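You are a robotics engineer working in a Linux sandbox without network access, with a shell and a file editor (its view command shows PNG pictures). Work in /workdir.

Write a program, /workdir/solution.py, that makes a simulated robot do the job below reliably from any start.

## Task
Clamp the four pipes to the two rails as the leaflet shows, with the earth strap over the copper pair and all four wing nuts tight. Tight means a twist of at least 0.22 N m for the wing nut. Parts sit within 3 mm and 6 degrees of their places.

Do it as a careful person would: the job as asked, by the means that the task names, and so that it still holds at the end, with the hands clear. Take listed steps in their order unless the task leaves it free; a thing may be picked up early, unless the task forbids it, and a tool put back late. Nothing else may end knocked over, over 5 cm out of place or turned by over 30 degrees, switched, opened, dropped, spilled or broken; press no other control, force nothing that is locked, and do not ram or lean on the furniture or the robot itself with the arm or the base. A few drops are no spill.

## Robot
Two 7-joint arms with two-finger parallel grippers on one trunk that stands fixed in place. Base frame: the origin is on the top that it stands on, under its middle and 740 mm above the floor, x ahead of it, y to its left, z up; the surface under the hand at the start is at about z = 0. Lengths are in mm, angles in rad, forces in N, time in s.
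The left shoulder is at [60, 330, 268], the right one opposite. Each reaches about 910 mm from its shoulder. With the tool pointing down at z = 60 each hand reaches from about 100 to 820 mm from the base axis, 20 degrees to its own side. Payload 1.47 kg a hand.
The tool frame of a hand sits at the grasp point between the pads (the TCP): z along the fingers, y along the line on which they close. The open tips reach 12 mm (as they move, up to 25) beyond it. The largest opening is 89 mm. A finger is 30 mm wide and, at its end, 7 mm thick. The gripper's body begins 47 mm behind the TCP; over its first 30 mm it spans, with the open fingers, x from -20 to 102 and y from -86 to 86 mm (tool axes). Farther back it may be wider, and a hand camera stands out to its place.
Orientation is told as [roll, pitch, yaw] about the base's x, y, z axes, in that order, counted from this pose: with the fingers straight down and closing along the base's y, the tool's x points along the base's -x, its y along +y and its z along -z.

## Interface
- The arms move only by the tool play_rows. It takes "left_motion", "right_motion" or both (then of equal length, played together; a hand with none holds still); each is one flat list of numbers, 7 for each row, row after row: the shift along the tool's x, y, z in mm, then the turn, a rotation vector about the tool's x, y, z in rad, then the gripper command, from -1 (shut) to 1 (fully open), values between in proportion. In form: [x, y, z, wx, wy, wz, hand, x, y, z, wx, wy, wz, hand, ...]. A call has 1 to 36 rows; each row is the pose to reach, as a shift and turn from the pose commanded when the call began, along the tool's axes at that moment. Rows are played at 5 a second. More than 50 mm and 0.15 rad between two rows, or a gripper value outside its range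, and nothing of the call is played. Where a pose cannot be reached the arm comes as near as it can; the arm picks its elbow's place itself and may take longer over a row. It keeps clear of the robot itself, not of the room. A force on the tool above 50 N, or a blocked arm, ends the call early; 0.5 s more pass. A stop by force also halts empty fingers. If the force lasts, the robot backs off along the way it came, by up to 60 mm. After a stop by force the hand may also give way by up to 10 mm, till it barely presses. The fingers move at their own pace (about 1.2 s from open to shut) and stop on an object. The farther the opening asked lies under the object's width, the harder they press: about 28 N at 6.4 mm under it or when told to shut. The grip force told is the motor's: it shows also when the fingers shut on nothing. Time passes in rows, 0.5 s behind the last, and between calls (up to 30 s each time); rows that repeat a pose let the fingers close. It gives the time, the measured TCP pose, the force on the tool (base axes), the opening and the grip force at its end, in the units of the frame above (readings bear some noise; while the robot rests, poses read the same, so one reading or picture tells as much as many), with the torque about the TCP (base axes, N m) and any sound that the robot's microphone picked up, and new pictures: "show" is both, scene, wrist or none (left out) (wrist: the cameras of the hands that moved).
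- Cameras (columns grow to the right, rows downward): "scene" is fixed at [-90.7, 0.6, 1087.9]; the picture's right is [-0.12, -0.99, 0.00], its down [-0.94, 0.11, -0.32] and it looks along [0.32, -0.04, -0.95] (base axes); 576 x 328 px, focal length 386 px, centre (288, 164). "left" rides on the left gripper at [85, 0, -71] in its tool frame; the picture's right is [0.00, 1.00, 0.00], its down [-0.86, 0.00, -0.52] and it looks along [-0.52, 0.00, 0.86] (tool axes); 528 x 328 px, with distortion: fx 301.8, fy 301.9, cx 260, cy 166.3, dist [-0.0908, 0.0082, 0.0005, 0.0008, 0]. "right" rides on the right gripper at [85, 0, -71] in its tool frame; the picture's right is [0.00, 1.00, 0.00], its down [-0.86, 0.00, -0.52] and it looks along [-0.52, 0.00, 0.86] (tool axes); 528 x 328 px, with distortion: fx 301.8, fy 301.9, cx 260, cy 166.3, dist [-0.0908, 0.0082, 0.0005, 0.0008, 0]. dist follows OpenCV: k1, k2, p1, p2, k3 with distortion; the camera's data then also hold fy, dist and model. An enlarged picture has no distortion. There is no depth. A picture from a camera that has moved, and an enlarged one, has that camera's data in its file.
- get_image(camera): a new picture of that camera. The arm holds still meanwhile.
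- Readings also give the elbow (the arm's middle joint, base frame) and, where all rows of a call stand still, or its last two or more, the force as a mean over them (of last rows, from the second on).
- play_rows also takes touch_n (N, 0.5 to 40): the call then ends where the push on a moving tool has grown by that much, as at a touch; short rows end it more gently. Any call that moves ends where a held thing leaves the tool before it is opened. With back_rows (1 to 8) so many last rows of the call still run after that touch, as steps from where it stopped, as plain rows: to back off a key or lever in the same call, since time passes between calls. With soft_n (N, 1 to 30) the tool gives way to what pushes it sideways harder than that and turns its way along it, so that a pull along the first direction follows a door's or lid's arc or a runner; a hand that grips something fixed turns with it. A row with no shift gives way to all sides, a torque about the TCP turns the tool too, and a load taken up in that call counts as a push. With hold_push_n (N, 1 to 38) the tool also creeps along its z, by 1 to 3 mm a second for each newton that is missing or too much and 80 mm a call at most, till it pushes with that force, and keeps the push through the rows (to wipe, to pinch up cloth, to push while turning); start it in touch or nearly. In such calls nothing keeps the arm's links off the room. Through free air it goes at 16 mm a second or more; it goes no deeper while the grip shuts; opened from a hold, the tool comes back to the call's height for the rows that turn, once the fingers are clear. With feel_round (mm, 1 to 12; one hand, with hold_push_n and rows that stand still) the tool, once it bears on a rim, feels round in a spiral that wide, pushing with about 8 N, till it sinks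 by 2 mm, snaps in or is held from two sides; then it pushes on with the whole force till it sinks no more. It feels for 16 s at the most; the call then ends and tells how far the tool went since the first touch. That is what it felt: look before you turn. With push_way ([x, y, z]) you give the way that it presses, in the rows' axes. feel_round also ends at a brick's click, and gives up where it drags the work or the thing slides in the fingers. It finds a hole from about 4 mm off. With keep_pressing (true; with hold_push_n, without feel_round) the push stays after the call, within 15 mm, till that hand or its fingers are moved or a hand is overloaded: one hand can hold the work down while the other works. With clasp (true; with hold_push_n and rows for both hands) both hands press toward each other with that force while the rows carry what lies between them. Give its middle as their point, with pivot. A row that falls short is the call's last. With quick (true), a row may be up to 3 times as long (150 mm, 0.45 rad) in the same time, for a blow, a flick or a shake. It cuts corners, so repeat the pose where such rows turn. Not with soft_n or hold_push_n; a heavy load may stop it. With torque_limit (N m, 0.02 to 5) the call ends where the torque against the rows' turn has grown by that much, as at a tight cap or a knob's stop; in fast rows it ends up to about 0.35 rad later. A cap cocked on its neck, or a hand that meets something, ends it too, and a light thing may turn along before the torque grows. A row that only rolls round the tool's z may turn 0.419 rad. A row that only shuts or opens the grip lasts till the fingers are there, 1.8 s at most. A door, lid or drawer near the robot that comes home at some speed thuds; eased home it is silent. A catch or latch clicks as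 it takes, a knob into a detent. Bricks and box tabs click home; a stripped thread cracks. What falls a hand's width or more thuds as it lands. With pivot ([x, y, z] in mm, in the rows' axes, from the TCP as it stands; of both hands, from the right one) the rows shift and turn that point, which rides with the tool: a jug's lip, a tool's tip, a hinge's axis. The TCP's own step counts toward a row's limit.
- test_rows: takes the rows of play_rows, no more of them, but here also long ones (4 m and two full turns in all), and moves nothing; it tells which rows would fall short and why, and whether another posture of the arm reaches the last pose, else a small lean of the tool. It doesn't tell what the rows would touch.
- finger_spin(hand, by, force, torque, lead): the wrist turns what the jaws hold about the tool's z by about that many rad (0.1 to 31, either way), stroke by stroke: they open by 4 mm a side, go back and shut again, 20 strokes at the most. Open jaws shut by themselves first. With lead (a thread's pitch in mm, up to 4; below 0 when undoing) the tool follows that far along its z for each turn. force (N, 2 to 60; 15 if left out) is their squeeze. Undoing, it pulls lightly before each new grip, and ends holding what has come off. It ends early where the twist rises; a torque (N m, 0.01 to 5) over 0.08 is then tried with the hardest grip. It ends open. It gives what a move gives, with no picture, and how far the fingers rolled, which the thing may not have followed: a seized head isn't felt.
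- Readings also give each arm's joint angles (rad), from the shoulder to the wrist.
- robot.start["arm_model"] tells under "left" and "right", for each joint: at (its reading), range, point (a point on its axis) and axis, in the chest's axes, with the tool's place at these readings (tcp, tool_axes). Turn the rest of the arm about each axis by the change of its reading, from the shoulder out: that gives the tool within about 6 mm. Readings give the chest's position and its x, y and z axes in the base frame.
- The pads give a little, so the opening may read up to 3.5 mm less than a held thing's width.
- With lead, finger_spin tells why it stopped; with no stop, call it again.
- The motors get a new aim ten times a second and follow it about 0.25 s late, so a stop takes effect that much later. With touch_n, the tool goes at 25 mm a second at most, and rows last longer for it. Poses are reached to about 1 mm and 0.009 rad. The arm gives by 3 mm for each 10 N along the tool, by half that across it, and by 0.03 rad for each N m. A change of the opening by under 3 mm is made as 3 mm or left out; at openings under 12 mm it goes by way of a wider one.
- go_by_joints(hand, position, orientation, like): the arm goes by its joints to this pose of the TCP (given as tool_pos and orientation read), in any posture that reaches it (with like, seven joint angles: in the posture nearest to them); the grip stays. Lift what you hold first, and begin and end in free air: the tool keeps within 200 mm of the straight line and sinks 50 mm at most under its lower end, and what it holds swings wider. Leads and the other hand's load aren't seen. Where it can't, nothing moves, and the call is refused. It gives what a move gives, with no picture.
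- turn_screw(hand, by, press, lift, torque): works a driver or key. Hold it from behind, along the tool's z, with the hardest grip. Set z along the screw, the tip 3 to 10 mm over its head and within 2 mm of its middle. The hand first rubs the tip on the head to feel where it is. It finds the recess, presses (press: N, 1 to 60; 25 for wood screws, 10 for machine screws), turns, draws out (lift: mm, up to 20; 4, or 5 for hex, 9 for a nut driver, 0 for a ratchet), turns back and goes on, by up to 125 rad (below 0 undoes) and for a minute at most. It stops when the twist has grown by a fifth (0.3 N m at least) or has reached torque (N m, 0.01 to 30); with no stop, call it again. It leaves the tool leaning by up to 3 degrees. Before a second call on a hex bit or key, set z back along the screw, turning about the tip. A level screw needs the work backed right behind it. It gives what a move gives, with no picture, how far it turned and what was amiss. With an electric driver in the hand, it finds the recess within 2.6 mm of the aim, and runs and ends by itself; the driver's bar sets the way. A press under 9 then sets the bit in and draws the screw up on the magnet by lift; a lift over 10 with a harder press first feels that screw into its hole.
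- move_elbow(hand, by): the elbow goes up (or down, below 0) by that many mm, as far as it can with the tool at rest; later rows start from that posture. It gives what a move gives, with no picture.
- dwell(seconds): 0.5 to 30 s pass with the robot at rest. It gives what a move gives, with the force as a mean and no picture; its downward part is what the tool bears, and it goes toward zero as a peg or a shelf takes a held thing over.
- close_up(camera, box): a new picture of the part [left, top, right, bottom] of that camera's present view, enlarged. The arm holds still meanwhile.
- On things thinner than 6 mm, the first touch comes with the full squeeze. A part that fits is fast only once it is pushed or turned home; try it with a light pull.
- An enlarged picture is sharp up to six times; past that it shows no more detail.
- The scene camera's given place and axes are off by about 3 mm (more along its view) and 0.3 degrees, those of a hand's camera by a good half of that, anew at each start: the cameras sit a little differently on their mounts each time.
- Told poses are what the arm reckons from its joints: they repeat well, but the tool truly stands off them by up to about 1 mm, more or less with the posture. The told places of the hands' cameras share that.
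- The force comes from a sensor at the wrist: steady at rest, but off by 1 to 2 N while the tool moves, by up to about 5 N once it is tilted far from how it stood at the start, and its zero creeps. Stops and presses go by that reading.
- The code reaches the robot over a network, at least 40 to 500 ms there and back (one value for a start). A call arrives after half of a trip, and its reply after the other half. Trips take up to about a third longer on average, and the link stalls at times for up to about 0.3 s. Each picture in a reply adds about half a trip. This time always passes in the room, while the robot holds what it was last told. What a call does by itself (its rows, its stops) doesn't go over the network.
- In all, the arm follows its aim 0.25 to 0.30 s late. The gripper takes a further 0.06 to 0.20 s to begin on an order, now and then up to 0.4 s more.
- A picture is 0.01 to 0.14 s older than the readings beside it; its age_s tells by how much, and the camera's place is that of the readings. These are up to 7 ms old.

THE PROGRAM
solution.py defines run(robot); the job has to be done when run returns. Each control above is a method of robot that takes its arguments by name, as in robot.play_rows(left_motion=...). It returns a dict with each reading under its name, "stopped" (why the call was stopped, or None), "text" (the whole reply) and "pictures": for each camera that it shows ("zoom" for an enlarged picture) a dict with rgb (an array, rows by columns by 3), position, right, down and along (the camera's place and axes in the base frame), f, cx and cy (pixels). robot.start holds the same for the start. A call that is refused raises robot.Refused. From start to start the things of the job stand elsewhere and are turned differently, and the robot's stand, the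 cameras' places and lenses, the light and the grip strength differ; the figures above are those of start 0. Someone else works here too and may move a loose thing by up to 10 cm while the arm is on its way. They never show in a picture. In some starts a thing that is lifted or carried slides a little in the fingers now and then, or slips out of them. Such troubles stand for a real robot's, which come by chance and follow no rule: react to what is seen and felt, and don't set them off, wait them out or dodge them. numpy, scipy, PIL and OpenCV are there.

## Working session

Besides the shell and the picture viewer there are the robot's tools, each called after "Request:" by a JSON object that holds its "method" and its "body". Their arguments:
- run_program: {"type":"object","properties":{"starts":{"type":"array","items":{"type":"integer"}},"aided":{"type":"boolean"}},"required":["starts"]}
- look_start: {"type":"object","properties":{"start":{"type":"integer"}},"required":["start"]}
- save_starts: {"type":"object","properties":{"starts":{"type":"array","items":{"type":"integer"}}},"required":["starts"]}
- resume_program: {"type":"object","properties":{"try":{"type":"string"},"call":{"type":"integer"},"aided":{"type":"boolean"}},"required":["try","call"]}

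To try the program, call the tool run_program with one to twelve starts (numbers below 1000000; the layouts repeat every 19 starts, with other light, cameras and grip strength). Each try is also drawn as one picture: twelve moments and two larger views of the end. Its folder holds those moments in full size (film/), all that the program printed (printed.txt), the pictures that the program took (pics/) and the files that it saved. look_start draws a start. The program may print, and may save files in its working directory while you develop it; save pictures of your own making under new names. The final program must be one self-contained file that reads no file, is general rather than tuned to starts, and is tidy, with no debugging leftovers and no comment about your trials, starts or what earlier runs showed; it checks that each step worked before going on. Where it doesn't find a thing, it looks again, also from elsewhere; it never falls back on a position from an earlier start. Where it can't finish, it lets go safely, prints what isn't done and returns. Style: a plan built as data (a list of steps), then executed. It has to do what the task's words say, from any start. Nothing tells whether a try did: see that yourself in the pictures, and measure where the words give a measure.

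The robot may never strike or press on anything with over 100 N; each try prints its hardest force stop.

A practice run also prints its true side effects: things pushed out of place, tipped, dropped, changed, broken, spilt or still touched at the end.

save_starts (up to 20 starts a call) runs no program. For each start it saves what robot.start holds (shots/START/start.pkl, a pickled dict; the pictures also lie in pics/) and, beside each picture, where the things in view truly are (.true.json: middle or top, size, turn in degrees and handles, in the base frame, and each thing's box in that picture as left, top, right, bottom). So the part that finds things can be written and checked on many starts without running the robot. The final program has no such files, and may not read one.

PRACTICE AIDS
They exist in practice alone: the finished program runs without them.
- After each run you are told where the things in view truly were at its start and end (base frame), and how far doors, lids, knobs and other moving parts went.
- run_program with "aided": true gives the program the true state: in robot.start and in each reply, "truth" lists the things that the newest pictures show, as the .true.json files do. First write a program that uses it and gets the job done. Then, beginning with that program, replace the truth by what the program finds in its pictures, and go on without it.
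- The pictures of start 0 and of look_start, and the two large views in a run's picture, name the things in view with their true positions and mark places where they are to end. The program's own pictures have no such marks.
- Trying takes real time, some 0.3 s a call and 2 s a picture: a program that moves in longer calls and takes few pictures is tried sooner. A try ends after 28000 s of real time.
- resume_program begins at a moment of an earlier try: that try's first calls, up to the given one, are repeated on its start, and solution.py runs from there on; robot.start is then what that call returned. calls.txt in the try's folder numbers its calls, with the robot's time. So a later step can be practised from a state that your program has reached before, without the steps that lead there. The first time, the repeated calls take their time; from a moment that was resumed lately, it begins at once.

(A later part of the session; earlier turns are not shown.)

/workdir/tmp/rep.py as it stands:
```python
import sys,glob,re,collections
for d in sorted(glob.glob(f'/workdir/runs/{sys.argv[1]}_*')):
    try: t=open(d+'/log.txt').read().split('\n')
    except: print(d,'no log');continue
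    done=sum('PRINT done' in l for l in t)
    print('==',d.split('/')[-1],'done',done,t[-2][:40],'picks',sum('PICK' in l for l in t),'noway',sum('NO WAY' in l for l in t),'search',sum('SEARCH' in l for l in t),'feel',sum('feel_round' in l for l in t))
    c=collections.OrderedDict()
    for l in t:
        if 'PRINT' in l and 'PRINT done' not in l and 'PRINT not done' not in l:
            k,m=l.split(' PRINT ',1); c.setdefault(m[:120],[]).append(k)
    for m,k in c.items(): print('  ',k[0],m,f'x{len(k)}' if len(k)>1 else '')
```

Request:
{"method": "run_program", "body": {"starts": [144,145,146,147,148,149,150,151,152]}}

```text
start 144: the program ran to its end; ended at 1580 s after 962 calls; force stops 0; side effects: none; picture: runs/067_start144/film.png
truly, at the start (base frame, mm): small clamp saddle middle [46.0, 151.0, 11.0], turned 160.0 degrees; hot copper pipe middle [340.0, 403.0, 17.0], turned -90.0 degrees; small clamp saddle middle [308.0, 5.0, 11.0], turned -33.0 degrees; small clamp top middle [413.0, -72.0, 11.0], turned -53.0 degrees; cold copper pipe middle [340.0, 453.0, 17.0], turned -90.0 degrees; large clamp saddle middle [120.0, -75.0, 14.0], turned 45.0 degrees; large clamp top middle [378.0, -174.0, 13.0], turned -41.0 degrees; waste pipe middle [340.0, 508.0, 22.0], turned -90.0 degrees; large clamp saddle middle [219.0, -116.0, 14.0], turned -62.0 degrees; large clamp top middle [495.0, -96.0, 13.0], turned -104.0 degrees; waste pipe middle [340.0, 569.0, 22.0], turned -90.0 degrees; earth strap middle [201.0, 350.0, 10.0], turned 86.0 degrees; wing nut middle [467.0, 338.0, 7.0], turned 95.0 degrees; wing nut middle [479.0, 108.0, 7.0], turned 112.0 degrees; wing nut middle [143.0, 127.0, 7.0], turned 95.0 degrees; leaflet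 middle [642.0, 226.0, 133.0], turned -95.0 degrees
truly, at the end (base frame, mm): small clamp saddle middle [405.0, 252.0, 32.0], turned 90.0 degrees; small clamp top middle [405.0, 252.0, 53.0], turned -90.0 degrees; hot copper pipe middle [340.0, 273.0, 43.0], turned -90.0 degrees; small clamp saddle middle [275.0, 252.0, 32.0], turned 90.0 degrees; small clamp top middle [274.0, 253.0, 54.0], turned 90.0 degrees; cold copper pipe middle [340.0, 231.0, 43.0], turned -90.0 degrees; large clamp saddle middle [405.0, 135.0, 35.0], turned 90.0 degrees; large clamp top middle [274.0, 135.0, 61.0], turned 90.0 degrees; waste pipe middle [339.0, 109.0, 48.0], turned -90.0 degrees; large clamp saddle middle [275.0, 134.0, 35.0], turned -90.0 degrees; large clamp top middle [404.0, 135.0, 61.0], turned -90.0 degrees; waste pipe middle [340.0, 161.0, 48.0], turned -90.0 degrees; earth strap middle [341.0, 253.0, 74.0], turned 1.0 degrees; wing nut middle [405.0, 134.0, 84.0], turned -148.0 degrees; wing nut middle [405.0, 252.0, 77.0], turned -167.0 degrees; wing nut middle [275.0, 252.0, 77.0], turned 136.0 degrees
end 1580.4 960

start 145: the program ran to its end; ended at 1543 s after 948 calls; force stops 0; side effects: none; picture: runs/067_start145/film.png
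truly, at the start (base frame, mm): small clamp saddle middle [440.0, -332.0, 11.0], turned -50.0 degrees; small clamp top middle [299.0, -592.0, 11.0], turned -13.0 degrees; hot copper pipe middle [340.0, 103.0, 17.0], turned -90.0 degrees; small clamp saddle middle [318.0, -321.0, 11.0], turned -72.0 degrees; small clamp top middle [465.0, -187.0, 11.0], turned 104.0 degrees; cold copper pipe middle [340.0, 153.0, 17.0], turned -90.0 degrees; large clamp saddle middle [252.0, -359.0, 14.0], turned -89.0 degrees; large clamp top middle [115.0, -436.0, 13.0], turned 31.0 degrees; waste pipe middle [340.0, 208.0, 22.0], turned -90.0 degrees; large clamp saddle middle [253.0, -458.0, 14.0], turned -26.0 degrees; large clamp top middle [565.0, -404.0, 13.0], turned 79.0 degrees; waste pipe middle [340.0, 269.0, 22.0], turned -90.0 degrees; earth strap middle [82.0, 180.0, 10.0], turned -18.0 degrees; wing nut middle [118.0, -64.0, 7.0], turned -2.0 degrees; wing nut middle [85.0, -118.0, 7.0], turned 1.0 degrees; leaflet middle [608.0, -18.0, 133.0], turned -92.0 degrees
truly, at the end (base frame, mm): small clamp saddle middle [275.0, -47.0, 32.0], turned 90.0 degrees; small clamp top middle [406.0, -48.0, 54.0], turned 90.0 degrees; hot copper pipe middle [340.0, -26.0, 43.0], turned -90.0 degrees; small clamp saddle middle [406.0, -48.0, 32.0], turned 90.0 degrees; small clamp top middle [276.0, -47.0, 54.0], turned -90.0 degrees; cold copper pipe middle [340.0, -68.0, 43.0], turned -90.0 degrees; large clamp saddle middle [406.0, -166.0, 35.0], turned 90.0 degrees; large clamp top middle [276.0, -165.0, 61.0], turned 90.0 degrees; waste pipe middle [340.0, -192.0, 48.0], turned -90.0 degrees; large clamp saddle middle [276.0, -166.0, 35.0], turned 90.0 degrees; large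 clamp top middle [406.0, -166.0, 61.0], turned 90.0 degrees; waste pipe middle [340.0, -140.0, 48.0], turned -90.0 degrees; earth strap middle [341.0, -48.0, 74.0], turned 180.0 degrees; wing nut middle [405.0, -48.0, 77.0], turned -19.0 degrees; wing nut middle [275.0, -48.0, 77.0], turned -164.0 degrees; wing nut middle [275.0, -166.0, 84.0], turned 86.0 degrees
end 1543.3 948

start 146: the program ran to its end; ended at 1447 s after 922 calls; force stops 0; side effects: none; picture: runs/067_start146/film.png
truly, at the start (base frame, mm): small clamp saddle middle [54.0, 153.0, 11.0], turned 65.0 degrees; small clamp top middle [142.0, -213.0, 11.0], turned 125.0 degrees; hot copper pipe middle [340.0, 403.0, 17.0], turned -90.0 degrees; small clamp saddle middle [181.0, 208.0, 11.0], turned -59.0 degrees; small clamp top middle [400.0, -53.0, 11.0], turned 59.0 degrees; cold copper pipe middle [340.0, 453.0, 17.0], turned -90.0 degrees; large clamp saddle middle [239.0, 40.0, 14.0], turned 137.0 degrees; large clamp top middle [472.0, -258.0, 13.0], turned 116.0 degrees; waste pipe middle [340.0, 508.0, 22.0], turned -90.0 degrees; large clamp saddle middle [69.0, -106.0, 14.0], turned 92.0 degrees; large clamp top middle [358.0, -183.0, 13.0], turned -52.0 degrees; waste pipe middle [340.0, 569.0, 22.0], turned -90.0 degrees; wing nut middle [464.0, 315.0, 7.0], turned -40.0 degrees; wing nut middle [297.0, -71.0, 7.0], turned 72.0 degrees; wing nut middle [459.0, 33.0, 7.0], turned 141.0 degrees; leaflet middle [617.0, 252.0, 133.0], turned -87.0 degrees
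truly, at the end (base frame, mm): small clamp saddle middle [405.0, 253.0, 32.0], turned -90.0 degrees; small clamp top middle [405.0, 253.0, 54.0], turned 90.0 degrees; hot copper pipe middle [340.0, 274.0, 43.0], turned -90.0 degrees; small clamp saddle middle [275.0, 252.0, 32.0], turned 90.0 degrees; small clamp top middle [274.0, 253.0, 54.0], turned 90.0 degrees; cold copper pipe middle [339.0, 232.0, 43.0], turned -90.0 degrees; large clamp saddle middle [405.0, 134.0, 35.0], turned 90.0 degrees; large clamp top middle [275.0, 134.0, 61.0], turned -90.0 degrees; waste pipe middle [340.0, 108.0, 48.0], turned -90.0 degrees; large clamp saddle middle [276.0, 134.0, 35.0], turned 90.0 degrees; large clamp top middle [404.0, 134.0, 61.0], turned 90.0 degrees; waste pipe middle [340.0, 160.0, 48.0], turned -90.0 degrees; earth strap middle [341.0, 253.0, 74.0], turned 180.0 degrees; wing nut middle [405.0, 134.0, 84.0], turned -55.0 degrees; wing nut middle [405.0, 252.0, 77.0], turned 138.0 degrees; wing nut middle [275.0, 134.0, 84.0], turned 88.0 degrees
end 1447.2 920

start 147: the program ran to its end; ended at 5779 s after 2119 calls; force stops 0; side effects: none; picture: runs/067_start147/film.png
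truly, at the start (base frame, mm): small clamp saddle middle [204.0, -448.0, 11.0], turned 99.0 degrees; hot copper pipe middle [340.0, 3.0, 17.0], turned -90.0 degrees; small clamp saddle middle [377.0, -429.0, 11.0], turned -3.0 degrees; small clamp top middle [476.0, -558.0, 11.0], turned 96.0 degrees; cold copper pipe middle [340.0, 53.0, 17.0], turned -90.0 degrees; large clamp saddle middle [186.0, -558.0, 14.0], turned -50.0 degrees; large clamp top middle [368.0, -510.0, 13.0], turned -53.0 degrees; waste pipe middle [340.0, 108.0, 22.0], turned -90.0 degrees; large clamp saddle middle [249.0, -690.0, 14.0], turned -144.0 degrees; large clamp top middle [424.0, -658.0, 13.0], turned -39.0 degrees; waste pipe middle [340.0, 169.0, 22.0], turned -90.0 degrees; earth strap middle [13.0, -132.0, 10.0], turned -57.0 degrees; wing nut middle [110.0, -179.0, 7.0], turned -23.0 degrees; wing nut middle [200.0, -38.0, 7.0], turned -27.0 degrees; wing nut middle [454.0, -160.0, 7.0], turned -32.0 degrees; wing nut middle [470.0, -383.0, 7.0], turned 149.0 degrees
truly, at the end (base frame, mm): small clamp top middle [406.0, -148.0, 54.0], turned -90.0 degrees; hot copper pipe middle [339.0, -127.0, 43.0], turned -90.0 degrees; small clamp saddle middle [275.0, -149.0, 32.0], turned 90.0 degrees; small clamp top middle [275.0, -149.0, 53.0], turned -90.0 degrees; cold copper pipe middle [340.0, -169.0, 43.0], turned -90.0 degrees; large clamp saddle middle [275.0, -267.0, 35.0], turned 90.0 degrees; large clamp top middle [406.0, -267.0, 61.0], turned 90.0 degrees; waste pipe middle [341.0, -241.0, 48.0], turned -90.0 degrees; large clamp top middle [276.0, -267.0, 61.0], turned -90.0 degrees; waste pipe middle [340.0, -293.0, 48.0], turned -90.0 degrees; earth strap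 middle [341.0, -149.0, 74.0], turned -179.0 degrees; wing nut middle [275.0, -266.0, 84.0], turned -93.0 degrees; wing nut middle [163.0, 973.0, 11.0], turned 75.0 degrees; wing nut middle [275.0, -148.0, 77.0], turned -8.0 degrees; lock bolt middle [212.0, -914.0, 32.0], turned -90.0 degrees; lock bolt middle [212.0, -966.0, 32.0], turned -90.0 degrees
stopped: gave up after 20 attempts
end 5778.3 2119

start 148: the program ran to its end; ended at 1685 s after 921 calls; force stops 0; side effects: none; picture: runs/067_start148/film.png
truly, at the start (base frame, mm): small clamp saddle middle [172.0, -565.0, 11.0], turned -75.0 degrees; small clamp top middle [575.0, -762.0, 11.0], turned -63.0 degrees; hot copper pipe middle [340.0, -197.0, 17.0], turned -90.0 degrees; small clamp saddle middle [293.0, -674.0, 11.0], turned 134.0 degrees; small clamp top middle [456.0, -611.0, 11.0], turned -94.0 degrees; cold copper pipe middle [340.0, -147.0, 17.0], turned -90.0 degrees; large clamp saddle middle [53.0, -579.0, 14.0], turned 72.0 degrees; large clamp top middle [112.0, -740.0, 13.0], turned 100.0 degrees; waste pipe middle [340.0, -92.0, 22.0], turned -90.0 degrees; large clamp saddle middle [203.0, -727.0, 14.0], turned -104.0 degrees; large clamp top middle [393.0, -755.0, 13.0], turned 123.0 degrees; waste pipe middle [340.0, -31.0, 22.0], turned -90.0 degrees; wing nut middle [150.0, -381.0, 7.0], turned 9.0 degrees; wing nut middle [204.0, -295.0, 7.0], turned -124.0 degrees; wing nut middle [233.0, -389.0, 7.0], turned 22.0 degrees; wing nut middle [193.0, -450.0, 7.0], turned -154.0 degrees
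truly, at the end (base frame, mm): small clamp saddle middle [405.0, -348.0, 32.0], turned -90.0 degrees; small clamp top middle [404.0, -348.0, 53.0], turned -90.0 degrees; hot copper pipe middle [341.0, -327.0, 43.0], turned -90.0 degrees; small clamp saddle middle [276.0, -348.0, 32.0], turned 90.0 degrees; small clamp top middle [276.0, -348.0, 54.0], turned -90.0 degrees; cold copper pipe middle [341.0, -369.0, 43.0], turned -90.0 degrees; large clamp saddle middle [405.0, -466.0, 35.0], turned 90.0 degrees; large clamp top middle [275.0, -467.0, 61.0], turned 90.0 degrees; waste pipe middle [340.0, -493.0, 48.0], turned -90.0 degrees; large clamp saddle middle [275.0, -467.0, 35.0], turned -90.0 degrees; large clamp top middle [405.0, -466.0, 61.0], turned 90.0 degrees; waste pipe middle [340.0, -441.0, 48.0], turned -90.0 degrees; earth strap middle [341.0, -348.0, 74.0], turned 0.0 degrees; wing nut middle [405.0, -466.0, 84.0], turned -99.0 degrees; wing nut middle [275.0, -466.0, 84.0], turned -77.0 degrees; wing nut middle [275.0, -348.0, 77.0], turned 152.0 degrees
end 1684.7 921

start 149: the program ran to its end; ended at 1578 s after 920 calls; force stops 0; side effects: none; picture: runs/067_start149/film.png
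truly, at the start (base frame, mm): small clamp saddle middle [183.0, -528.0, 11.0], turned -35.0 degrees; small clamp top middle [528.0, -652.0, 11.0], turned -107.0 degrees; hot copper pipe middle [340.0, -97.0, 17.0], turned -90.0 degrees; small clamp saddle middle [351.0, -621.0, 11.0], turned -119.0 degrees; small clamp top middle [342.0, -523.0, 11.0], turned 72.0 degrees; cold copper pipe middle [340.0, -47.0, 17.0], turned -90.0 degrees; large clamp saddle middle [65.0, -689.0, 14.0], turned 171.0 degrees; large clamp top middle [321.0, -733.0, 13.0], turned -143.0 degrees; waste pipe middle [340.0, 8.0, 22.0], turned -90.0 degrees; large clamp saddle middle [53.0, -540.0, 14.0], turned -118.0 degrees; large clamp top middle [466.0, -543.0, 13.0], turned -81.0 degrees; waste pipe middle [340.0, 69.0, 22.0], turned -90.0 degrees; earth strap middle [161.0, -142.0, 10.0], turned 117.0 degrees; wing nut middle [105.0, -444.0, 7.0], turned 9.0 degrees; wing nut middle [480.0, -283.0, 7.0], turned -156.0 degrees; wing nut middle [483.0, -377.0, 7.0], turned -50.0 degrees
truly, at the end (base frame, mm): small clamp saddle middle [406.0, -247.0, 32.0], turned 90.0 degrees; small clamp top middle [276.0, -247.0, 53.0], turned -90.0 degrees; hot copper pipe middle [340.0, -226.0, 43.0], turned -90.0 degrees; small clamp saddle middle [275.0, -247.0, 32.0], turned -90.0 degrees; small clamp top middle [406.0, -247.0, 54.0], turned -90.0 degrees; cold copper pipe middle [340.0, -268.0, 43.0], turned -90.0 degrees; large clamp saddle middle [275.0, -366.0, 35.0], turned -90.0 degrees; large clamp top middle [276.0, -366.0, 61.0], turned -90.0 degrees; waste pipe middle [340.0, -340.0, 48.0], turned -90.0 degrees; large clamp saddle middle [405.0, -366.0, 35.0], turned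 90.0 degrees; large clamp top middle [406.0, -366.0, 61.0], turned -90.0 degrees; waste pipe middle [339.0, -392.0, 48.0], turned -90.0 degrees; earth strap middle [341.0, -249.0, 74.0], turned -180.0 degrees; wing nut middle [275.0, -366.0, 84.0], turned 99.0 degrees; wing nut middle [405.0, -248.0, 77.0], turned -56.0 degrees; wing nut middle [275.0, -248.0, 77.0], turned 10.0 degrees
end 1577.5 900

start 150: the program ran to its end; ended at 1510 s after 886 calls; force stops 0; side effects: none; picture: runs/067_start150/film.png
truly, at the start (base frame, mm): small clamp saddle middle [453.0, -598.0, 11.0], turned 4.0 degrees; small clamp top middle [465.0, -743.0, 11.0], turned -166.0 degrees; hot copper pipe middle [340.0, -197.0, 17.0], turned -90.0 degrees; small clamp saddle middle [226.0, -641.0, 11.0], turned -19.0 degrees; small clamp top middle [311.0, -684.0, 11.0], turned -106.0 degrees; cold copper pipe middle [340.0, -147.0, 17.0], turned -90.0 degrees; large clamp saddle middle [57.0, -519.0, 14.0], turned -43.0 degrees; large clamp top middle [158.0, -835.0, 13.0], turned -68.0 degrees; waste pipe middle [340.0, -92.0, 22.0], turned -90.0 degrees; large clamp saddle middle [329.0, -795.0, 14.0], turned 110.0 degrees; large clamp top middle [426.0, -888.0, 13.0], turned -26.0 degrees; waste pipe middle [340.0, -31.0, 22.0], turned -90.0 degrees; wing nut middle [229.0, -515.0, 7.0], turned 55.0 degrees; wing nut middle [79.0, -739.0, 7.0], turned -66.0 degrees; collar nut middle [345.0, 220.0, 7.0], turned 124.0 degrees; collar nut middle [405.0, 250.0, 7.0], turned 158.0 degrees
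truly, at the end (base frame, mm): small clamp saddle middle [405.0, -349.0, 32.0], turned -90.0 degrees; small clamp top middle [406.0, -349.0, 54.0], turned 90.0 degrees; hot copper pipe middle [340.0, -328.0, 43.0], turned -90.0 degrees; small clamp saddle middle [275.0, -349.0, 32.0], turned 90.0 degrees; small clamp top middle [275.0, -348.0, 54.0], turned -90.0 degrees; cold copper pipe middle [340.0, -370.0, 43.0], turned -90.0 degrees; large clamp saddle middle [405.0, -466.0, 35.0], turned -90.0 degrees; large clamp top middle [274.0, -465.0, 61.0], turned -90.0 degrees; waste pipe middle [340.0, -492.0, 48.0], turned -91.0 degrees; large clamp saddle middle [275.0, -465.0, 35.0], turned 90.0 degrees; large clamp top middle [405.0, -466.0, 61.0], turned -90.0 degrees; waste pipe middle [341.0, -440.0, 48.0], turned -91.0 degrees; earth strap middle [341.0, -349.0, 74.0], turned 180.0 degrees; wing nut middle [405.0, -348.0, 77.0], turned -24.0 degrees; wing nut middle [275.0, -466.0, 84.0], turned -98.0 degrees; wing nut middle [275.0, -348.0, 77.0], turned -33.0 degrees
end 1510.0 869

start 151: the program ran to its end; ended at 1905 s after 949 calls; force stops 0; side effects: none; picture: runs/067_start151/film.png
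truly, at the start (base frame, mm): small clamp saddle middle [80.0, -181.0, 11.0], turned -139.0 degrees; small clamp top middle [367.0, -466.0, 11.0], turned 119.0 degrees; hot copper pipe middle [340.0, 3.0, 17.0], turned -90.0 degrees; small clamp saddle middle [212.0, -173.0, 11.0], turned 66.0 degrees; small clamp top middle [484.0, -654.0, 11.0], turned -87.0 degrees; cold copper pipe middle [340.0, 53.0, 17.0], turned -90.0 degrees; large clamp saddle middle [274.0, -531.0, 14.0], turned 104.0 degrees; large clamp top middle [522.0, -549.0, 13.0], turned 97.0 degrees; waste pipe middle [340.0, 108.0, 22.0], turned -90.0 degrees; large clamp saddle middle [226.0, -406.0, 14.0], turned -45.0 degrees; large clamp top middle [366.0, -603.0, 13.0], turned 153.0 degrees; waste pipe middle [340.0, 169.0, 22.0], turned -90.0 degrees; earth strap middle [74.0, 149.0, 10.0], turned 106.0 degrees; wing nut middle [194.0, -90.0, 7.0], turned -22.0 degrees; wing nut middle [267.0, -44.0, 7.0], turned 169.0 degrees; wing nut middle [36.0, -464.0, 7.0], turned 143.0 degrees
truly, at the end (base frame, mm): small clamp saddle middle [406.0, -147.0, 32.0], turned 90.0 degrees; small clamp top middle [405.0, -148.0, 54.0], turned -90.0 degrees; hot copper pipe middle [339.0, -127.0, 43.0], turned -90.0 degrees; small clamp saddle middle [275.0, -148.0, 32.0], turned 90.0 degrees; small clamp top middle [275.0, -148.0, 53.0], turned 90.0 degrees; cold copper pipe middle [340.0, -169.0, 43.0], turned -90.0 degrees; large clamp saddle middle [405.0, -265.0, 35.0], turned -90.0 degrees; large clamp top middle [404.0, -265.0, 61.0], turned -90.0 degrees; waste pipe middle [340.0, -240.0, 48.0], turned -90.0 degrees; large clamp saddle middle [275.0, -266.0, 35.0], turned 90.0 degrees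; large clamp top middle [275.0, -266.0, 61.0], turned 90.0 degrees; waste pipe middle [340.0, -292.0, 48.0], turned -90.0 degrees; earth strap middle [340.0, -148.0, 74.0], turned -179.0 degrees; wing nut middle [275.0, -148.0, 77.0], turned 177.0 degrees; wing nut middle [405.0, -148.0, 77.0], turned 124.0 degrees; wing nut middle [275.0, -266.0, 84.0], turned 88.0 degrees
end 1905.2 946

start 152: the program ran to its end; ended at 5604 s after 3182 calls; force stops 0; side effects: none; picture: runs/067_start152/film.png
truly, at the start (base frame, mm): small clamp top middle [332.0, -246.0, 11.0], turned 52.0 degrees; hot copper pipe middle [340.0, 203.0, 17.0], turned -90.0 degrees; small clamp saddle middle [230.0, -254.0, 11.0], turned 99.0 degrees; small clamp top middle [41.0, -119.0, 11.0], turned 77.0 degrees; cold copper pipe middle [340.0, 253.0, 17.0], turned -90.0 degrees; large clamp saddle middle [177.0, -467.0, 14.0], turned 122.0 degrees; large clamp top middle [374.0, -441.0, 13.0], turned -74.0 degrees; waste pipe middle [340.0, 308.0, 22.0], turned -90.0 degrees; large clamp saddle middle [248.0, -374.0, 14.0], turned -88.0 degrees; large clamp top middle [442.0, -229.0, 13.0], turned 57.0 degrees; waste pipe middle [340.0, 369.0, 22.0], turned -90.0 degrees; wing nut middle [421.0, 158.0, 7.0], turned -168.0 degrees; wing nut middle [83.0, -11.0, 7.0], turned -56.0 degrees; wing nut middle [451.0, 27.0, 7.0], turned 34.0 degrees; wing nut middle [29.0, -238.0, 7.0], turned 116.0 degrees; leaflet middle [630.0, 4.0, 133.0], turned -80.0 degrees
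truly, at the end (base frame, mm): small clamp top middle [274.0, 52.0, 53.0], turned 90.0 degrees; hot copper pipe middle [339.0, 73.0, 43.0], turned -90.0 degrees; cold copper pipe middle [340.0, 31.0, 43.0], turned -90.0 degrees; large clamp top middle [275.0, -65.0, 61.0], turned 90.0 degrees; waste pipe middle [339.0, -39.0, 48.0], turned -90.0 degrees; large clamp top middle [404.0, -66.0, 61.0], turned 90.0 degrees; wing nut middle [405.0, 52.0, 77.0], turned 163.0 degrees; wing nut middle [275.0, 52.0, 77.0], turned 73.0 degrees; wing nut middle [79.0, -256.0, 7.0], turned -1.0 degrees; lock bolt middle [212.0, -766.0, 32.0], turned -90.0 degrees; short splice rail middle [265.0, -900.0, 23.0], turned -93.0 degrees; connector channel middle [170.0, -985.0, 12.0], turned -92.0 degrees; lock bolt middle [278.0, -766.0, 32.0], turned -90.0 degrees; lock bolt middle [212.0, -714.0, 32.0], turned -90.0 degrees; lock bolt middle [278.0, -714.0, 32.0], turned -90.0 degrees; collar nut middle [345.0, 740.0, 7.0], turned 90.0 degrees
stopped: gave up after 20 attempts
end 5603.5 3182
```

```bash
cd /workdir; python3 tmp/rep.py 067; grep -h TWIST runs/067_*/log.txt
```

```text
== 067_start144 done 23 [1580|960] END cpu 88.848987517 picks 23 noway 0 search 3 feel 3
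   [158|108] small saddle on the far rail: the fingers shut on 0 mm instead of 30 mm 
   [166|111] small saddle on the far rail: the small saddle isn't where it was seen 
   [1112|740] wing nut on the near large top: the wing nut slipped out of the fingers 
== 067_start145 done 23 [1543|948] END cpu 90.326893911 picks 26 noway 0 search 1 feel 2
   [560|427] large top on the near rail: the large top slipped out of the fingers 
== 067_start146 done 23 [1447|920] END cpu 87.301623194 picks 22 noway 0 search 2 feel 0
== 067_start147 done 20 [5778|2119] END cpu 1495.27642941 picks 23 noway 0 search 26 feel 1
   [258|145] large saddle on the near rail: the fingers shut on 0 mm instead of 30 mm 
   [305|177] large saddle on the far rail: the large saddle isn't where it was seen 
   [327|190] large saddle on the far rail: the large saddle slipped out of the fingers 
   [465|271] room beside the plate: the wing nut slipped out of the fingers 
   [2078|1012] wing nut on the far large top: the wing nut isn't where it was seen x20
   [5773|2117] stopped: gave up after 20 attempts 
== 067_start148 done 23 [1685|921] END cpu 86.989752513 picks 22 noway 0 search 1 feel 1
== 067_start149 done 23 [1578|900] END cpu 87.874596343 picks 22 noway 1 search 1 feel 5
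   [644|424] small top on the near rail: the fingers shut on 0 mm instead of 30 mm 
   [678|454] small top on the far rail: the small top isn't where it was seen 
== 067_start150 done 23 [1510|869] END cpu 90.277265155 picks 23 noway 0 search 2 feel 6
   [342|236] room beside the plate: the fingers shut on 0 mm instead of 39 mm 
   [346|239] room beside the plate: the wing nut isn't where it was seen 
   [1058|678] wing nut on the near large top: the right hand doesn't get to the seat x3
== 067_start151 done 23 [1905|946] END cpu 99.714408568 picks 22 noway 0 search 3 feel 0
   [243|136] large saddle on the near rail: the fingers shut on 0 mm instead of 30 mm 
   [301|176] large saddle on the far rail: the large saddle isn't where it was seen 
== 067_start152 done 20 [5604|3182] END cpu 1069.568956784 picks 22 noway 1 search 6 feel 1
   [814|592] wing nut on the far small top: the wing nut can't be pushed that way 
   [1745|1101] wing nut on the far large top: no hand gets at the wing nut x19
   [5589|3176] stopped: gave up after 20 attempts 
[874|614] TWIST 13 0.12 0.16 0.17 0.14 0.14 0.22 0.34 0.35 0.32 0.30 0.38 0.47 gf 25.8
[1080|718] TWIST 41 0.28 0.35 0.31 0.33 0.34 0.35 0.36 0.36 0.41 0.40 0.40 0.47 gf 26.3
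[1339|844] TWIST 12 0.18 0.11 0.13 0.14 0.18 0.37 0.25 0.32 0.33 0.35 0.40 0.63 gf 25.7
[1563|950] TWIST 10 0.07 0.17 0.23 0.26 0.27 0.35 0.25 0.26 0.37 0.51 gf 25.9
[916|650] TWIST 13 0.13 0.14 0.16 0.19 0.20 0.26 0.22 0.28 0.27 0.28 0.40 0.47 gf 22.2
[1087|727] TWIST 14 0.12 0.12 0.14 0.11 0.20 0.21 0.23 0.24 0.16 0.35 0.39 0.46 gf 21.5
[1309|835] TWIST 10 0.15 0.20 0.18 0.21 0.24 0.28 0.33 0.39 0.44 0.44 gf 21.7
[1514|930] TWIST 10 0.15 0.10 0.17 0.23 0.19 0.31 0.23 0.42 0.35 0.53 gf 21.6
[852|627] TWIST 14 0.14 0.23 0.20 0.17 0.28 0.30 0.26 0.41 0.41 0.34 0.36 0.48 gf 24.1
[1009|701] TWIST 13 0.15 0.14 0.20 0.19 0.21 0.25 0.28 0.30 0.32 0.35 0.41 0.52 gf 24.3
[1212|801] TWIST 9 0.09 0.21 0.15 0.20 0.31 0.30 0.30 0.37 0.50 gf 23.7
[1418|904] TWIST 9 0.09 0.10 0.21 0.22 0.18 0.18 0.29 0.40 0.46 gf 23.9
[1513|773] TWIST 41 0.23 0.26 0.30 0.30 0.29 0.31 0.33 0.34 0.43 0.38 0.43 0.43 gf 25.7
[1769|881] TWIST 16 0.15 0.22 0.23 0.24 0.24 0.30 0.37 0.34 0.38 0.38 0.43 0.59 gf 26.7
[2066|1004] TWIST 9 0.14 0.15 0.18 0.22 0.23 0.29 0.37 0.40 0.45 gf 26.0
[1017|635] TWIST 14 0.17 0.12 0.17 0.21 0.22 0.23 0.27 0.37 0.28 0.40 0.41 0.51 gf 25.3
[1242|737] TWIST 39 0.25 0.29 0.28 0.35 0.40 0.36 0.33 0.32 0.39 0.38 0.41 0.45 gf 25.3
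[1437|814] TWIST 13 0.08 0.23 0.16 0.20 0.19 0.32 0.40 0.36 0.34 0.39 0.39 0.54 gf 26.3
[1665|912] TWIST 11 0.13 0.16 0.20 0.20 0.21 0.30 0.33 0.29 0.44 0.40 0.50 gf 26.3
[1027|670] TWIST 34 0.27/w4.5 0.30/w4.5 0.34/w4.5 0.34/w4.5 0.34/w4.5 0.36/w4.5 0.36/w4.5 0.40/w4.5 0.37/w4.5 0.39/w4.5 0.42/w4.5 0.52/w4.5 gf 25.5
[1193|744] TWIST 13 0.13 0.22 0.23 0.21 0.25 0.28 0.27/w4.5 0.31/w4.5 0.34/w4.5 0.41/w4.5 0.41/w4.5 0.50/w4.5 gf 25.0
[1388|821] TWIST 10 0.13 0.19 0.26 0.30 0.32 0.37 0.24/w4.5 0.37/w4.5 0.41/w4.5 0.54/w4.5 gf 24.9
[1559|890] TWIST 10 0.13 0.20 0.13 0.26 0.21 0.25 0.25 0.29/w4.5 0.47/w4.5 0.51/w4.5 gf 24.6
[803|541] TWIST 13 0.13 0.13 0.20 0.17 0.24 0.20 0.25 0.33 0.37 0.38 0.42 0.51 gf 22.3
[1011|642] TWIST 12 0.14 0.15 0.17 0.20 0.22 0.25 0.27 0.34 0.36 0.39 0.44 0.46 gf 22.3
[1254|757] TWIST 11 0.14 0.08 0.19 0.23 0.27 0.23 0.35 0.36 0.40 0.44 0.44 gf 21.9
[1491|860] TWIST 11 0.10 0.17 0.12 0.14 0.21 0.31 0.40 0.40 0.36 0.44 0.48 gf 21.8
[1051|601] TWIST 39 0.25 0.26 0.27 0.27 0.28 0.30/w4.6 0.32/w4.6 0.33/w4.6 0.34/w4.6 0.38/w4.6 0.41/w4.6 0.47/w4.6 gf 26.5
[1260|682] TWIST 10 0.15 0.15 0.19 0.22 0.29 0.29 0.39/w4.6 0.33/w4.6 0.35/w4.6 0.51/w4.6 gf 26.0
[1577|803] TWIST 10 0.14 0.15 0.16 0.22 0.24 0.24 0.32 0.37/w4.6 0.40/w4.6 0.44/w4.6 gf 26.1
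[1885|936] TWIST 12 0.11 0.13 0.18 0.17 0.11 0.29 0.39 0.25/w4.6 0.34/w4.6 0.40/w4.6 0.41/w4.6 0.54/w4.6 gf 25.9
[786|572] TWIST 14 0.10 0.12 0.15 0.23 0.19 0.24 0.26 0.28/w4.5 0.29/w4.5 0.40/w4.5 0.42/w4.5 0.45/w4.5 gf 25.9
[1105|751] TWIST 34 0.30/w4.5 0.34/w4.5 0.30/w4.5 0.32/w4.5 0.35/w4.5 0.37/w4.5 0.34/w4.5 0.41/w4.5 0.41/w4.5 0.38/w4.5 0.44/w4.5 0.48/w4.5 gf 25.8
[1444|935] TWIST 10 0.17 0.11 0.17 0.24 0.19 0.29 0.31/w4.5 0.36/w4.5 0.43/w4.5 0.51/w4.5 gf 25.9
```

```bash
cd /workdir; awk -F'[][|]' '$2>=415 && $2<900' runs/067_start147/log.txt | cut -c1-240 | head -70; awk -F'[][|]' '$2>=2066 && $2<2700' runs/067_start147/log.txt | cut -c1-240 | head -60
```

```text
[417|244] SEARCH wing nut [ 469.5 -108.9    6.5] {}
[419|246] found [ 110. -180.] q0.86 u-0.2; [200. -38.] q0.86 u-0.2; [ 470. -383.] q0.95 u-0.2; [ 469. -119.] q0.96 u-0.2
[428|250]    test left hand would fall short: row 1 (row 1: the arm would meet the robot's body; short by 275.0 mm and 0.611 rad; another posture of the arm reaches the last pose)
[438|256] inspect wing nut [ 469.1 -119.2    6.7] moved [ 0.1  0.1 -0.1] q0.88 up-0.19 
[442|258] PICK wing nut left w 39 [ 464.7 -123.4   27.1] b-134 l10 cost 19.1 relay
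[445|259]     play l {'touch_n': 2} [ 465.4 -122.9   25.6] F [ 0.1 -0.2  0.7] Tz 0.02 w 48.3 q7 -1.663 ['st 8 (left hand): touch']
[451|263]   load [ 0.2 -0.8 -0.1 -1.1 -0.1 -0. ] borne 0.60 w38.9 
[465|271]     play l {'touch_n': 3} [520.8 -15.4  27.5] F [1.3 0.1 1. ] Tz -0.07 w 20.5 q7 -2.677 ['st 13 (left hand): the held thing left the tool']
[465|271] PRINT room beside the plate: the wing nut slipped out of the fingers
[465|271] SEARCH wing nut [520.8 -15.4  27.5] {}
[535|296]   perched wing nut at [180.8 194.5] 4 views: [233.8 131.4  34.3] [0.9 0.3 0.2] q0.22
[562|307]   perched wing nut at [ 55. 115.] 4 views: [ 61.9 110.3  39.1] [ 0.9 -0.4 -0.1] q0.39
[574|310]     go_b l  [283.2 851.6 353. ] F [-3.9  2.   1.4] Tz 0.02 w 0.0 q7 -0.005 ['heard: thud', 'stopped (left hand): the held thing left the tool']
[616|327]   perched wing nut at [55. -0.] 4 views: [64.4 -6.3 43.8] [ 0.9  0.1 -0.4] q0.37
[638|336]   perched wing nut at [-55. 115.] 4 views: [-67.  110.6  39.3] [ 0.9 -0.5 -0.1] q0.40
[685|353]   perched wing nut at [-55.  -0.] 4 views: [-68.1   1.5  40.9] [ 0.9 -0.4 -0.2] q0.43
[714|364]   perched wing nut at [  55. -115.] 4 views: [  65.3 -112.1   39.1] [-0.9  0.5 -0.2] q0.40
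[740|375]   perched wing nut at [ -55. -115.] 4 views: [ -49.9 -110.5   29.2] [ 0.2 -0.3 -1. ] q0.36
[835|404] found [ 110. -180.] q0.86 u-0.2; [ 470. -383.] q0.95 u-0.2; [404. 449.] q0.50 u1.0; [200. -37.] q0.91 u-0.4; [349. 533.] q0.53 u-1.0
[835|404] PRINT done: room beside the plate
[848|410] inspect hot pipe [341.2   2.5  17. ] moved [ 1.9 -0.1 -0. ] q0.89 up1.00 
[852|412] PICK hot pipe left w 22 [341.2   2.5  37. ] b0 l0 cost 1.9 direct
[854|413]     play l {'touch_n': 4} [341.5   2.9  37.4] F [-0.4 -0.4  0.5] Tz 0.01 w 30.8 q7 0.927 
[858|415]   load [0. 0. 0. 0. 0. 0.] borne 1.00 w21.6 
[867|420]     play l {'touch_n': 4} [ 340.5 -127.4   64.3] F [-0.2 -0.4  0.4] Tz 0.01 w 21.6 q7 1.031 ['st 11 (left hand): touch']
[867|420]   lowered over 0.6 (from 38.0) [-0.2 -0.2]
[867|420]   seated 0.6 [-0.2 -0.4  0.4]
[872|425]   confirm [ 0.3  0.4  0.   0.  -0.  -0. ] 0.62 
[872|425] PRINT done: hot pipe in the left grooves
[892|434] inspect cold pipe [340.6  52.6  17. ] moved [ 1.4 -0.4 -0.1] q0.85 up1.00 
[895|436] PICK cold pipe right w 22 [340.6  52.6  36.7] b-0 l0 cost 1.9 direct
[898|437]     play r {'touch_n': 4} [340.6  52.7  36.9] F [ 0.1 -0.7  0.7] Tz 0.0 w 30.8 q7 0.949 
[2066|1004] TWIST 9 0.14 0.15 0.18 0.22 0.23 0.29 0.37 0.40 0.45 gf 26.0
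[2069|1007]   nut [ 0.   0.9 -0.5 -0.  -0.   1.8] 0.36 
[2069|1007] PRINT done: wing nut on the near large top tight
[2078|1012] PRINT wing nut on the far large top: the wing nut isn't where it was seen
[2078|1012] SEARCH wing nut [348.7 533.5  10.6] {}
[2182|1041]   perched wing nut at [ 10.6 743.9] 4 views: [  7.6 747.7   5.1] [-0.4 -0.  -0.9] q0.47
[2241|1060]   perched wing nut at [ 55. 115.] 4 views: [65.3 63.2 86.5] [0.1 0.  1. ] q0.42
[2291|1079]   perched wing nut at [55. -0.] 4 views: [65.7 56.3 91.8] [ 0.9 -0.2  0.4] q0.33
[2326|1092]   perched wing nut at [ 73.3 716.3] 4 views: [ 71.3 664.5  12.7] [ 0.9 -0.4  0.1] q0.47
[2356|1103]   perched wing nut at [-55. 115.] 4 views: [-66.2  65.   87.7] [0.8 0.  0.5] q0.38
[2408|1121]   perched wing nut at [-55.  -0.] 4 views: [-65.2  61.2  85.8] [-0.  0.  1.] q0.44
[2434|1132]   perched wing nut at [  55. -115.] 4 views: [ 39.5 -55.8  44.4] [-0.9  0.4 -0.2] q0.36
[2461|1143]   perched wing nut at [ -55. -115.] 4 views: [-66.2 -56.7  95.7] [ 0.2  0.  -1. ] q0.37
[2518|1166] found [339. 423.] q0.52 u-0.2; [411. 506.] q0.55 u-1.0
[2530|1171] PRINT wing nut on the far large top: the wing nut isn't where it was seen
[2530|1171] SEARCH wing nut [411.5 506.   10.6] {}
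[2584|1181] found [339. 423.] q0.52 u-0.2; [220. 480.] q0.87 u-0.4
[2609|1191] PRINT wing nut on the far large top: the wing nut isn't where it was seen
[2609|1191] SEARCH wing nut [219.5 480.1   6.3] {}
[2662|1206] found [339. 423.] q0.52 u-0.2; [338. 527.] q0.65 u1.0
[2671|1208]    test left hand would fall short: row 1 (row 1: joint 2, 7 at its end (1 is at the shoulder); short by 76.0 mm and 0.698 rad; another posture of the arm reaches the last pose)
[2678|1210] PRINT wing nut on the far large top: the wing nut isn't where it was seen
[2678|1210] SEARCH wing nut [338.3 526.5  10.5] {}
```

```bash
cd /workdir; grep -n "survey" runs/067_start152/log.txt | cut -c1-900; awk -F'[][|]' '$2>=1444 && $2<2000' runs/067_start152/log.txt | cut -c1-240 | head -100
```

```text
3:[82|59] survey cold pipe [340. 253.] 0.97; earth strap [180. 234.] 0.89; hot pipe [340. 203.] 0.91; large saddle [ 247. -373.] 0.92; large saddle [ 175. -466.] 0.87; large top [ 374. -441.] 0.88; large top [ 442. -229.] 0.86; small saddle [ 144. -122.] 0.97; small saddle [ 229. -254.] 0.89; small top [  39. -119.] 0.92; small top [ 331. -246.] 0.85; waste pipe [340. 368.] 0.98; waste pipe [340. 307.] 0.97; waste pipe [ -92. -155.] 0.31; wing nut [451.  27.] 0.94; wing nut [  27. -238.] 0.91; wing nut [422. 157.] 0.88; wing nut [ 82. -10.] 0.80; wing nut [ 207. -627.] 0.37; wing nut [221. 742.] 0.32; wing nut [345. 740.] 0.31; wing nut [407. 709.] 0.31; wing nut [224. 623.] 0.31; wing nut [276. 655.] 0.31; wing nut [341. 623.] 0.31
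[1444|935] TWIST 10 0.17 0.11 0.17 0.24 0.19 0.29 0.31/w4.5 0.36/w4.5 0.43/w4.5 0.51/w4.5 gf 25.9
[1447|938]   nut [-0.   0.1 -1.9 -0.  -0.   1.5] 0.36 
[1447|938] PRINT done: wing nut on the near large top tight
[1460|945]    test right hand would fall short: row 1 (row 1: joint 2, 4 at its end (1 is at the shoulder); short by 334.0 mm and 1.396 rad; another posture of the arm reaches the last pose)
[1460|945]   NO WAY right [  -5.2 -197.4   93.7] b94 l33 from [ 149.9 -890.   370. ] b-81 l0 [-1.377, 0.361, -0.047, 1.162, 0.017, 1.618, -0.009]
[1463|947]    test right hand would fall short: row 1 (row 1: joint 2, 4 at its end (1 is at the shoulder); short by 302.0 mm and 0.646 rad; another posture of the arm reaches the last pose)
[1473|953] inspect wing nut [  28.9 -237.1    6.6] moved [ 1.6  0.9 -0.2] q0.84 up-0.17 
[1476|955] PUSH wing nut right [  28.9 -237.1    6.6] [  -2.  -228.5   32.5] b-4 l47 by [194.5 -14.3   0. ] cost 32.6
[1478|956]     play r {'touch_n': 3} [  -1.6 -228.6   32.8] F [ 0.8 -0.6  2.5] Tz -0.04 w 14.8 q7 1.328 
[1486|957]     play r {'touch_n': 12} [ 106.2 -236.1   32.3] F [ 0.7 -0.7  2.6] Tz -0.04 w 14.8 q7 1.192 
[1493|958]     play r {'touch_n': 12} [ 193.  -242.6   33. ] F [ 0.8 -0.7  2.5] Tz -0.05 w 14.8 q7 1.075 
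[1495|961] SEARCH wing nut [ 165.4 -247.2    6.6] {}
[1498|963] found [  78. -256.] q0.89 u-0.2
[1505|967] inspect wing nut [  77.6 -255.4    6.7] moved [-0.6  0.9 -0.1] q0.76 up-0.17 
[1505|968]    test right hand would fall short: row 4, 5, 6, 7, 8 (row 4: the arm would meet the robot's body; short by 12.0 mm and 0.0 rad; another posture of the arm reaches the last pose)
[1519|975]    test left hand would fall short: row 1 (row 1: the arm would meet the robot's body; short by 690.0 mm and 1.763 rad; another posture of the arm reaches the last pose)
[1530|983] inspect wing nut [  77.6 -257.3    6.7] moved [ 0.  -1.9  0. ] q0.83 up-0.17 
[1530|984]    test left hand would fall short: row 5, 6, 7, 8 (row 5: the arm would meet the robot's body; short by 41.0 mm and 0.0 rad; another posture of the arm reaches the last pose)
[1543|992]    test right hand would fall short: row 1 (row 1: joint 2, 4 at its end (1 is at the shoulder); short by 340.0 mm and 0.436 rad; another posture of the arm reaches the last pose)
[1558|998] inspect wing nut [  78.3 -256.9    6.8] moved [0.7 0.4 0.1] q0.76 up-0.18 
[1558|999]    test right hand would fall short: row 1 (row 1: the arm would meet the robot's body; short by 17.0 mm and 0.087 rad; no clear posture reaches the last pose from here; it does with the tool turned by [0.0, -0.192, 0.175] rad ab
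[1558|1000]    test right hand would fall short: row 1 (row 1: the arm would meet the robot's body; short by 14.0 mm and 0.436 rad; another posture of the arm reaches the last pose)
[1564|1002] inspect wing nut [  77.6 -255.5    6.7] moved [-0.7  1.4 -0. ] q0.77 up-0.17 
[1569|1005] inspect wing nut [  78.4 -256.7    6.8] moved [ 0.8 -1.3  0.1] q0.75 up-0.19 
[1575|1008] inspect wing nut [  77.7 -255.5    6.9] moved [-0.7  1.2  0. ] q0.77 up-0.17 
[1580|1011] inspect wing nut [  78.3 -256.9    6.9] moved [ 0.6 -1.4  0. ] q0.73 up-0.17 
[1580|1012]    test right hand would fall short: row 1 (row 1: the arm would meet the robot's body; short by 14.0 mm and 0.419 rad; another posture of the arm reaches the last pose)
[1586|1014] inspect wing nut [  77.5 -255.3    6.6] moved [-0.8  1.6 -0.3] q0.78 up-0.17 
[1592|1017] inspect wing nut [  78.1 -256.8    6.8] moved [ 0.5 -1.5  0.2] q0.75 up-0.19 
[1597|1020] inspect wing nut [  77.8 -255.6    6.8] moved [-0.3  1.2  0. ] q0.80 up-0.17 
[1603|1023] inspect wing nut [  78.2 -256.8    6.9] moved [ 0.4 -1.2  0.1] q0.75 up-0.19 
[1608|1026] inspect wing nut [  77.9 -255.3    6.7] moved [-0.3  1.5 -0.2] q0.78 up-0.17 
[1614|1029] inspect wing nut [  78.2 -257.     6.8] moved [ 0.3 -1.7  0. ] q0.75 up-0.19 
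[1614|1030]    test right hand would fall short: row 1 (row 1: the arm would meet the robot's body; short by 14.0 mm and 0.419 rad; another posture of the arm reaches the last pose)
[1619|1032] inspect wing nut [  77.4 -255.7    6.9] moved [-0.9  1.2  0.1] q0.77 up-0.17 
[1625|1035] inspect wing nut [  78.2 -256.9    6.8] moved [ 0.9 -1.1 -0.1] q0.74 up-0.19 
[1625|1036]    test right hand would fall short: row 1 (row 1: the arm would meet the robot's body; short by 13.0 mm and 0.419 rad; another posture of the arm reaches the last pose)
[1630|1038] inspect wing nut [  77.7 -255.3    6.8] moved [-0.6  1.5  0. ] q0.76 up-0.18 
[1636|1041] inspect wing nut [  78.3 -256.9    6.8] moved [ 0.7 -1.6  0. ] q0.75 up-0.18 
[1636|1042]    test right hand would fall short: row 1 (row 1: the arm would meet the robot's body; short by 13.0 mm and 0.419 rad; another posture of the arm reaches the last pose)
[1641|1044] inspect wing nut [  77.7 -255.4    6.9] moved [-0.6  1.5  0. ] q0.78 up-0.17 
[1647|1047] inspect wing nut [  78.4 -256.8    6.9] moved [ 0.7 -1.4  0. ] q0.73 up-0.19 
[1652|1050] inspect wing nut [  77.5 -255.7    6.8] moved [-0.9  1.1 -0. ] q0.78 up-0.17 
[1658|1053] inspect wing nut [  78.3 -256.6    6.8] moved [ 0.8 -0.9  0. ] q0.77 up-0.19 
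[1664|1056] inspect wing nut [  77.5 -255.6    6.9] moved [-0.8  1.   0.1] q0.79 up-0.17 
[1669|1059] inspect wing nut [  78.2 -256.8    6.8] moved [ 0.7 -1.1 -0.1] q0.77 up-0.19 
[1675|1062] inspect wing nut [  77.7 -255.3    6.7] moved [-0.5  1.5 -0.1] q0.80 up-0.17 
[1680|1065] inspect wing nut [  78.3 -256.8    6.7] moved [ 0.6 -1.5  0. ] q0.74 up-0.17 
[1686|1068] inspect wing nut [  77.7 -255.2    6.7] moved [-0.6  1.5 -0.1] q0.77 up-0.17 
[1691|1071] inspect wing nut [  78.2 -257.     6.8] moved [ 0.5 -1.7  0.1] q0.77 up-0.19 
[1691|1072]    test right hand would fall short: row 1 (row 1: the arm would meet the robot's body; short by 13.0 mm and 0.401 rad; another posture of the arm reaches the last pose)
[1696|1074] inspect wing nut [  77.6 -255.7    6.8] moved [-0.6  1.2  0. ] q0.79 up-0.17 
[1702|1077] inspect wing nut [  78.4 -256.8    6.8] moved [ 0.8 -1.1 -0. ] q0.74 up-0.19 
[1707|1080] inspect wing nut [  77.6 -255.7    6.9] moved [-0.8  1.1  0.1] q0.78 up-0.17 
[1713|1083] inspect wing nut [  78.4 -256.9    6.8] moved [ 0.8 -1.2 -0.1] q0.75 up-0.19 
[1713|1084]    test right hand would fall short: row 1 (row 1: the arm would meet the robot's body; short by 13.0 mm and 0.419 rad; another posture of the arm reaches the last pose)
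[1718|1086] inspect wing nut [  77.6 -255.5    6.8] moved [-0.8  1.4  0. ] q0.78 up-0.17 
[1724|1089] inspect wing nut [  78.4 -257.1    6.9] moved [ 0.8 -1.6  0. ] q0.72 up-0.19 
[1724|1090]    test right hand would fall short: row 1 (row 1: the arm would meet the robot's body; short by 14.0 mm and 0.419 rad; another posture of the arm reaches the last pose)
[1729|1092] inspect wing nut [  77.6 -255.6    6.8] moved [-0.8  1.5 -0. ] q0.79 up-0.17 
[1734|1095] inspect wing nut [  78.3 -256.7    6.8] moved [ 0.7 -1.1 -0. ] q0.76 up-0.19 
[1740|1098] inspect wing nut [  77.6 -255.5    6.8] moved [-0.7  1.2  0. ] q0.78 up-0.17 
[1745|1101] inspect wing nut [  78.5 -257.     6.9] moved [ 0.9 -1.5  0. ] q0.74 up-0.19 
[1745|1101] PRINT wing nut on the far large top: no hand gets at the wing nut
[1751|1104] inspect wing nut [  77.5 -255.5    6.9] moved [-1.   1.5  0. ] q0.79 up-0.17 
[1757|1107] inspect wing nut [  78.3 -256.8    6.8] moved [ 0.8 -1.3 -0.1] q0.77 up-0.19 
[1762|1110] inspect wing nut [  77.6 -255.4    6.8] moved [-0.7  1.4 -0. ] q0.78 up-0.17 
[1768|1113] inspect wing nut [  78.3 -256.8    6.8] moved [ 0.7 -1.4  0. ] q0.74 up-0.19 
[1773|1116] inspect wing nut [  77.4 -255.6    6.9] moved [-0.9  1.2  0.1] q0.79 up-0.17 
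[1778|1119] inspect wing nut [  78.3 -256.9    6.8] moved [ 0.9 -1.4 -0.1] q0.75 up-0.19 
[1784|1122] inspect wing nut [  77.7 -255.7    6.8] moved [-0.6  1.3 -0. ] q0.79 up-0.17 
[1789|1125] inspect wing nut [  78.3 -257.     6.8] moved [ 0.6 -1.3 -0. ] q0.76 up-0.19 
[1795|1128] inspect wing nut [  77.6 -255.5    6.8] moved [-0.7  1.4 -0. ] q0.79 up-0.17 
[1800|1131] inspect wing nut [  78.4 -257.     6.8] moved [ 0.8 -1.5  0.1] q0.76 up-0.19 
[1806|1134] inspect wing nut [  77.8 -255.2    6.7] moved [-0.6  1.8 -0.2] q0.78 up-0.17 
[1811|1137] inspect wing nut [  78.4 -257.     6.8] moved [ 0.6 -1.8  0.1] q0.77 up-0.19 
[1817|1140] inspect wing nut [  77.6 -255.5    6.8] moved [-0.9  1.5  0. ] q0.77 up-0.17 
[1822|1143] inspect wing nut [  78.6 -257.     6.8] moved [ 1.  -1.6  0. ] q0.75 up-0.19 
[1822|1144]    test right hand would fall short: row 1 (row 1: the arm would meet the robot's body; short by 13.0 mm and 0.419 rad; another posture of the arm reaches the last pose)
[1828|1146] inspect wing nut [  77.6 -255.7    6.9] moved [-1.   1.3  0. ] q0.78 up-0.17 
[1833|1149] inspect wing nut [  78.2 -256.7    6.9] moved [ 0.7 -1.   0. ] q0.75 up-0.19 
[1839|1152] inspect wing nut [  77.5 -255.4    6.8] moved [-0.8  1.3 -0.1] q0.79 up-0.17 
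[1844|1155] inspect wing nut [  78.6 -256.7    6.8] moved [ 1.1 -1.3  0. ] q0.75 up-0.19 
[1850|1158] inspect wing nut [  77.4 -255.6    6.8] moved [-1.2  1.1  0. ] q0.79 up-0.17 
[1855|1161] inspect wing nut [  78.1 -256.7    6.8] moved [ 0.6 -1.1 -0. ] q0.75 up-0.19 
[1861|1164] inspect wing nut [  77.6 -255.5    6.9] moved [-0.5  1.2  0.1] q0.77 up-0.17 
[1866|1167] inspect wing nut [  78.2 -257.2    6.9] moved [ 0.6 -1.6  0. ] q0.74 up-0.17 
[1866|1168]    test right hand would fall short: row 1 (row 1: the arm would meet the robot's body; short by 15.0 mm and 0.454 rad; another posture of the arm reaches the last pose)
[1872|1170] inspect wing nut [  77.7 -255.4    6.8] moved [-0.4  1.7 -0.1] q0.78 up-0.17 
[1877|1173] inspect wing nut [  78.3 -256.8    6.8] moved [ 0.5 -1.4 -0. ] q0.75 up-0.19 
[1883|1176] inspect wing nut [  77.4 -255.5    6.8] moved [-0.8  1.3  0.1] q0.78 up-0.17 
[1888|1179] inspect wing nut [  78.6 -257.1    6.8] moved [ 1.1 -1.5 -0. ] q0.75 up-0.19 
[1894|1182] inspect wing nut [  77.9 -255.5    6.8] moved [-0.7  1.6  0. ] q0.79 up-0.17 
[1899|1185] inspect wing nut [  78.3 -256.8    6.8] moved [ 0.4 -1.4 -0.1] q0.78 up-0.19 
[1904|1188] inspect wing nut [  77.7 -255.3    6.8] moved [-0.6  1.6  0. ] q0.79 up-0.17 
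[1910|1191] inspect wing nut [  78.3 -256.9    6.8] moved [ 0.6 -1.7 -0. ] q0.73 up-0.19 
[1915|1194] inspect wing nut [  77.7 -255.1    6.7] moved [-0.7  1.9 -0.1] q0.79 up-0.17 
[1921|1197] inspect wing nut [  78.3 -256.9    6.8] moved [ 0.7 -1.8  0.2] q0.77 up-0.19 
[1926|1200] inspect wing nut [  77.6 -255.5    6.9] moved [-0.8  1.4  0. ] q0.79 up-0.17 
[1932|1203] inspect wing nut [  78.5 -257.     6.9] moved [ 0.9 -1.5  0. ] q0.75 up-0.17 
```

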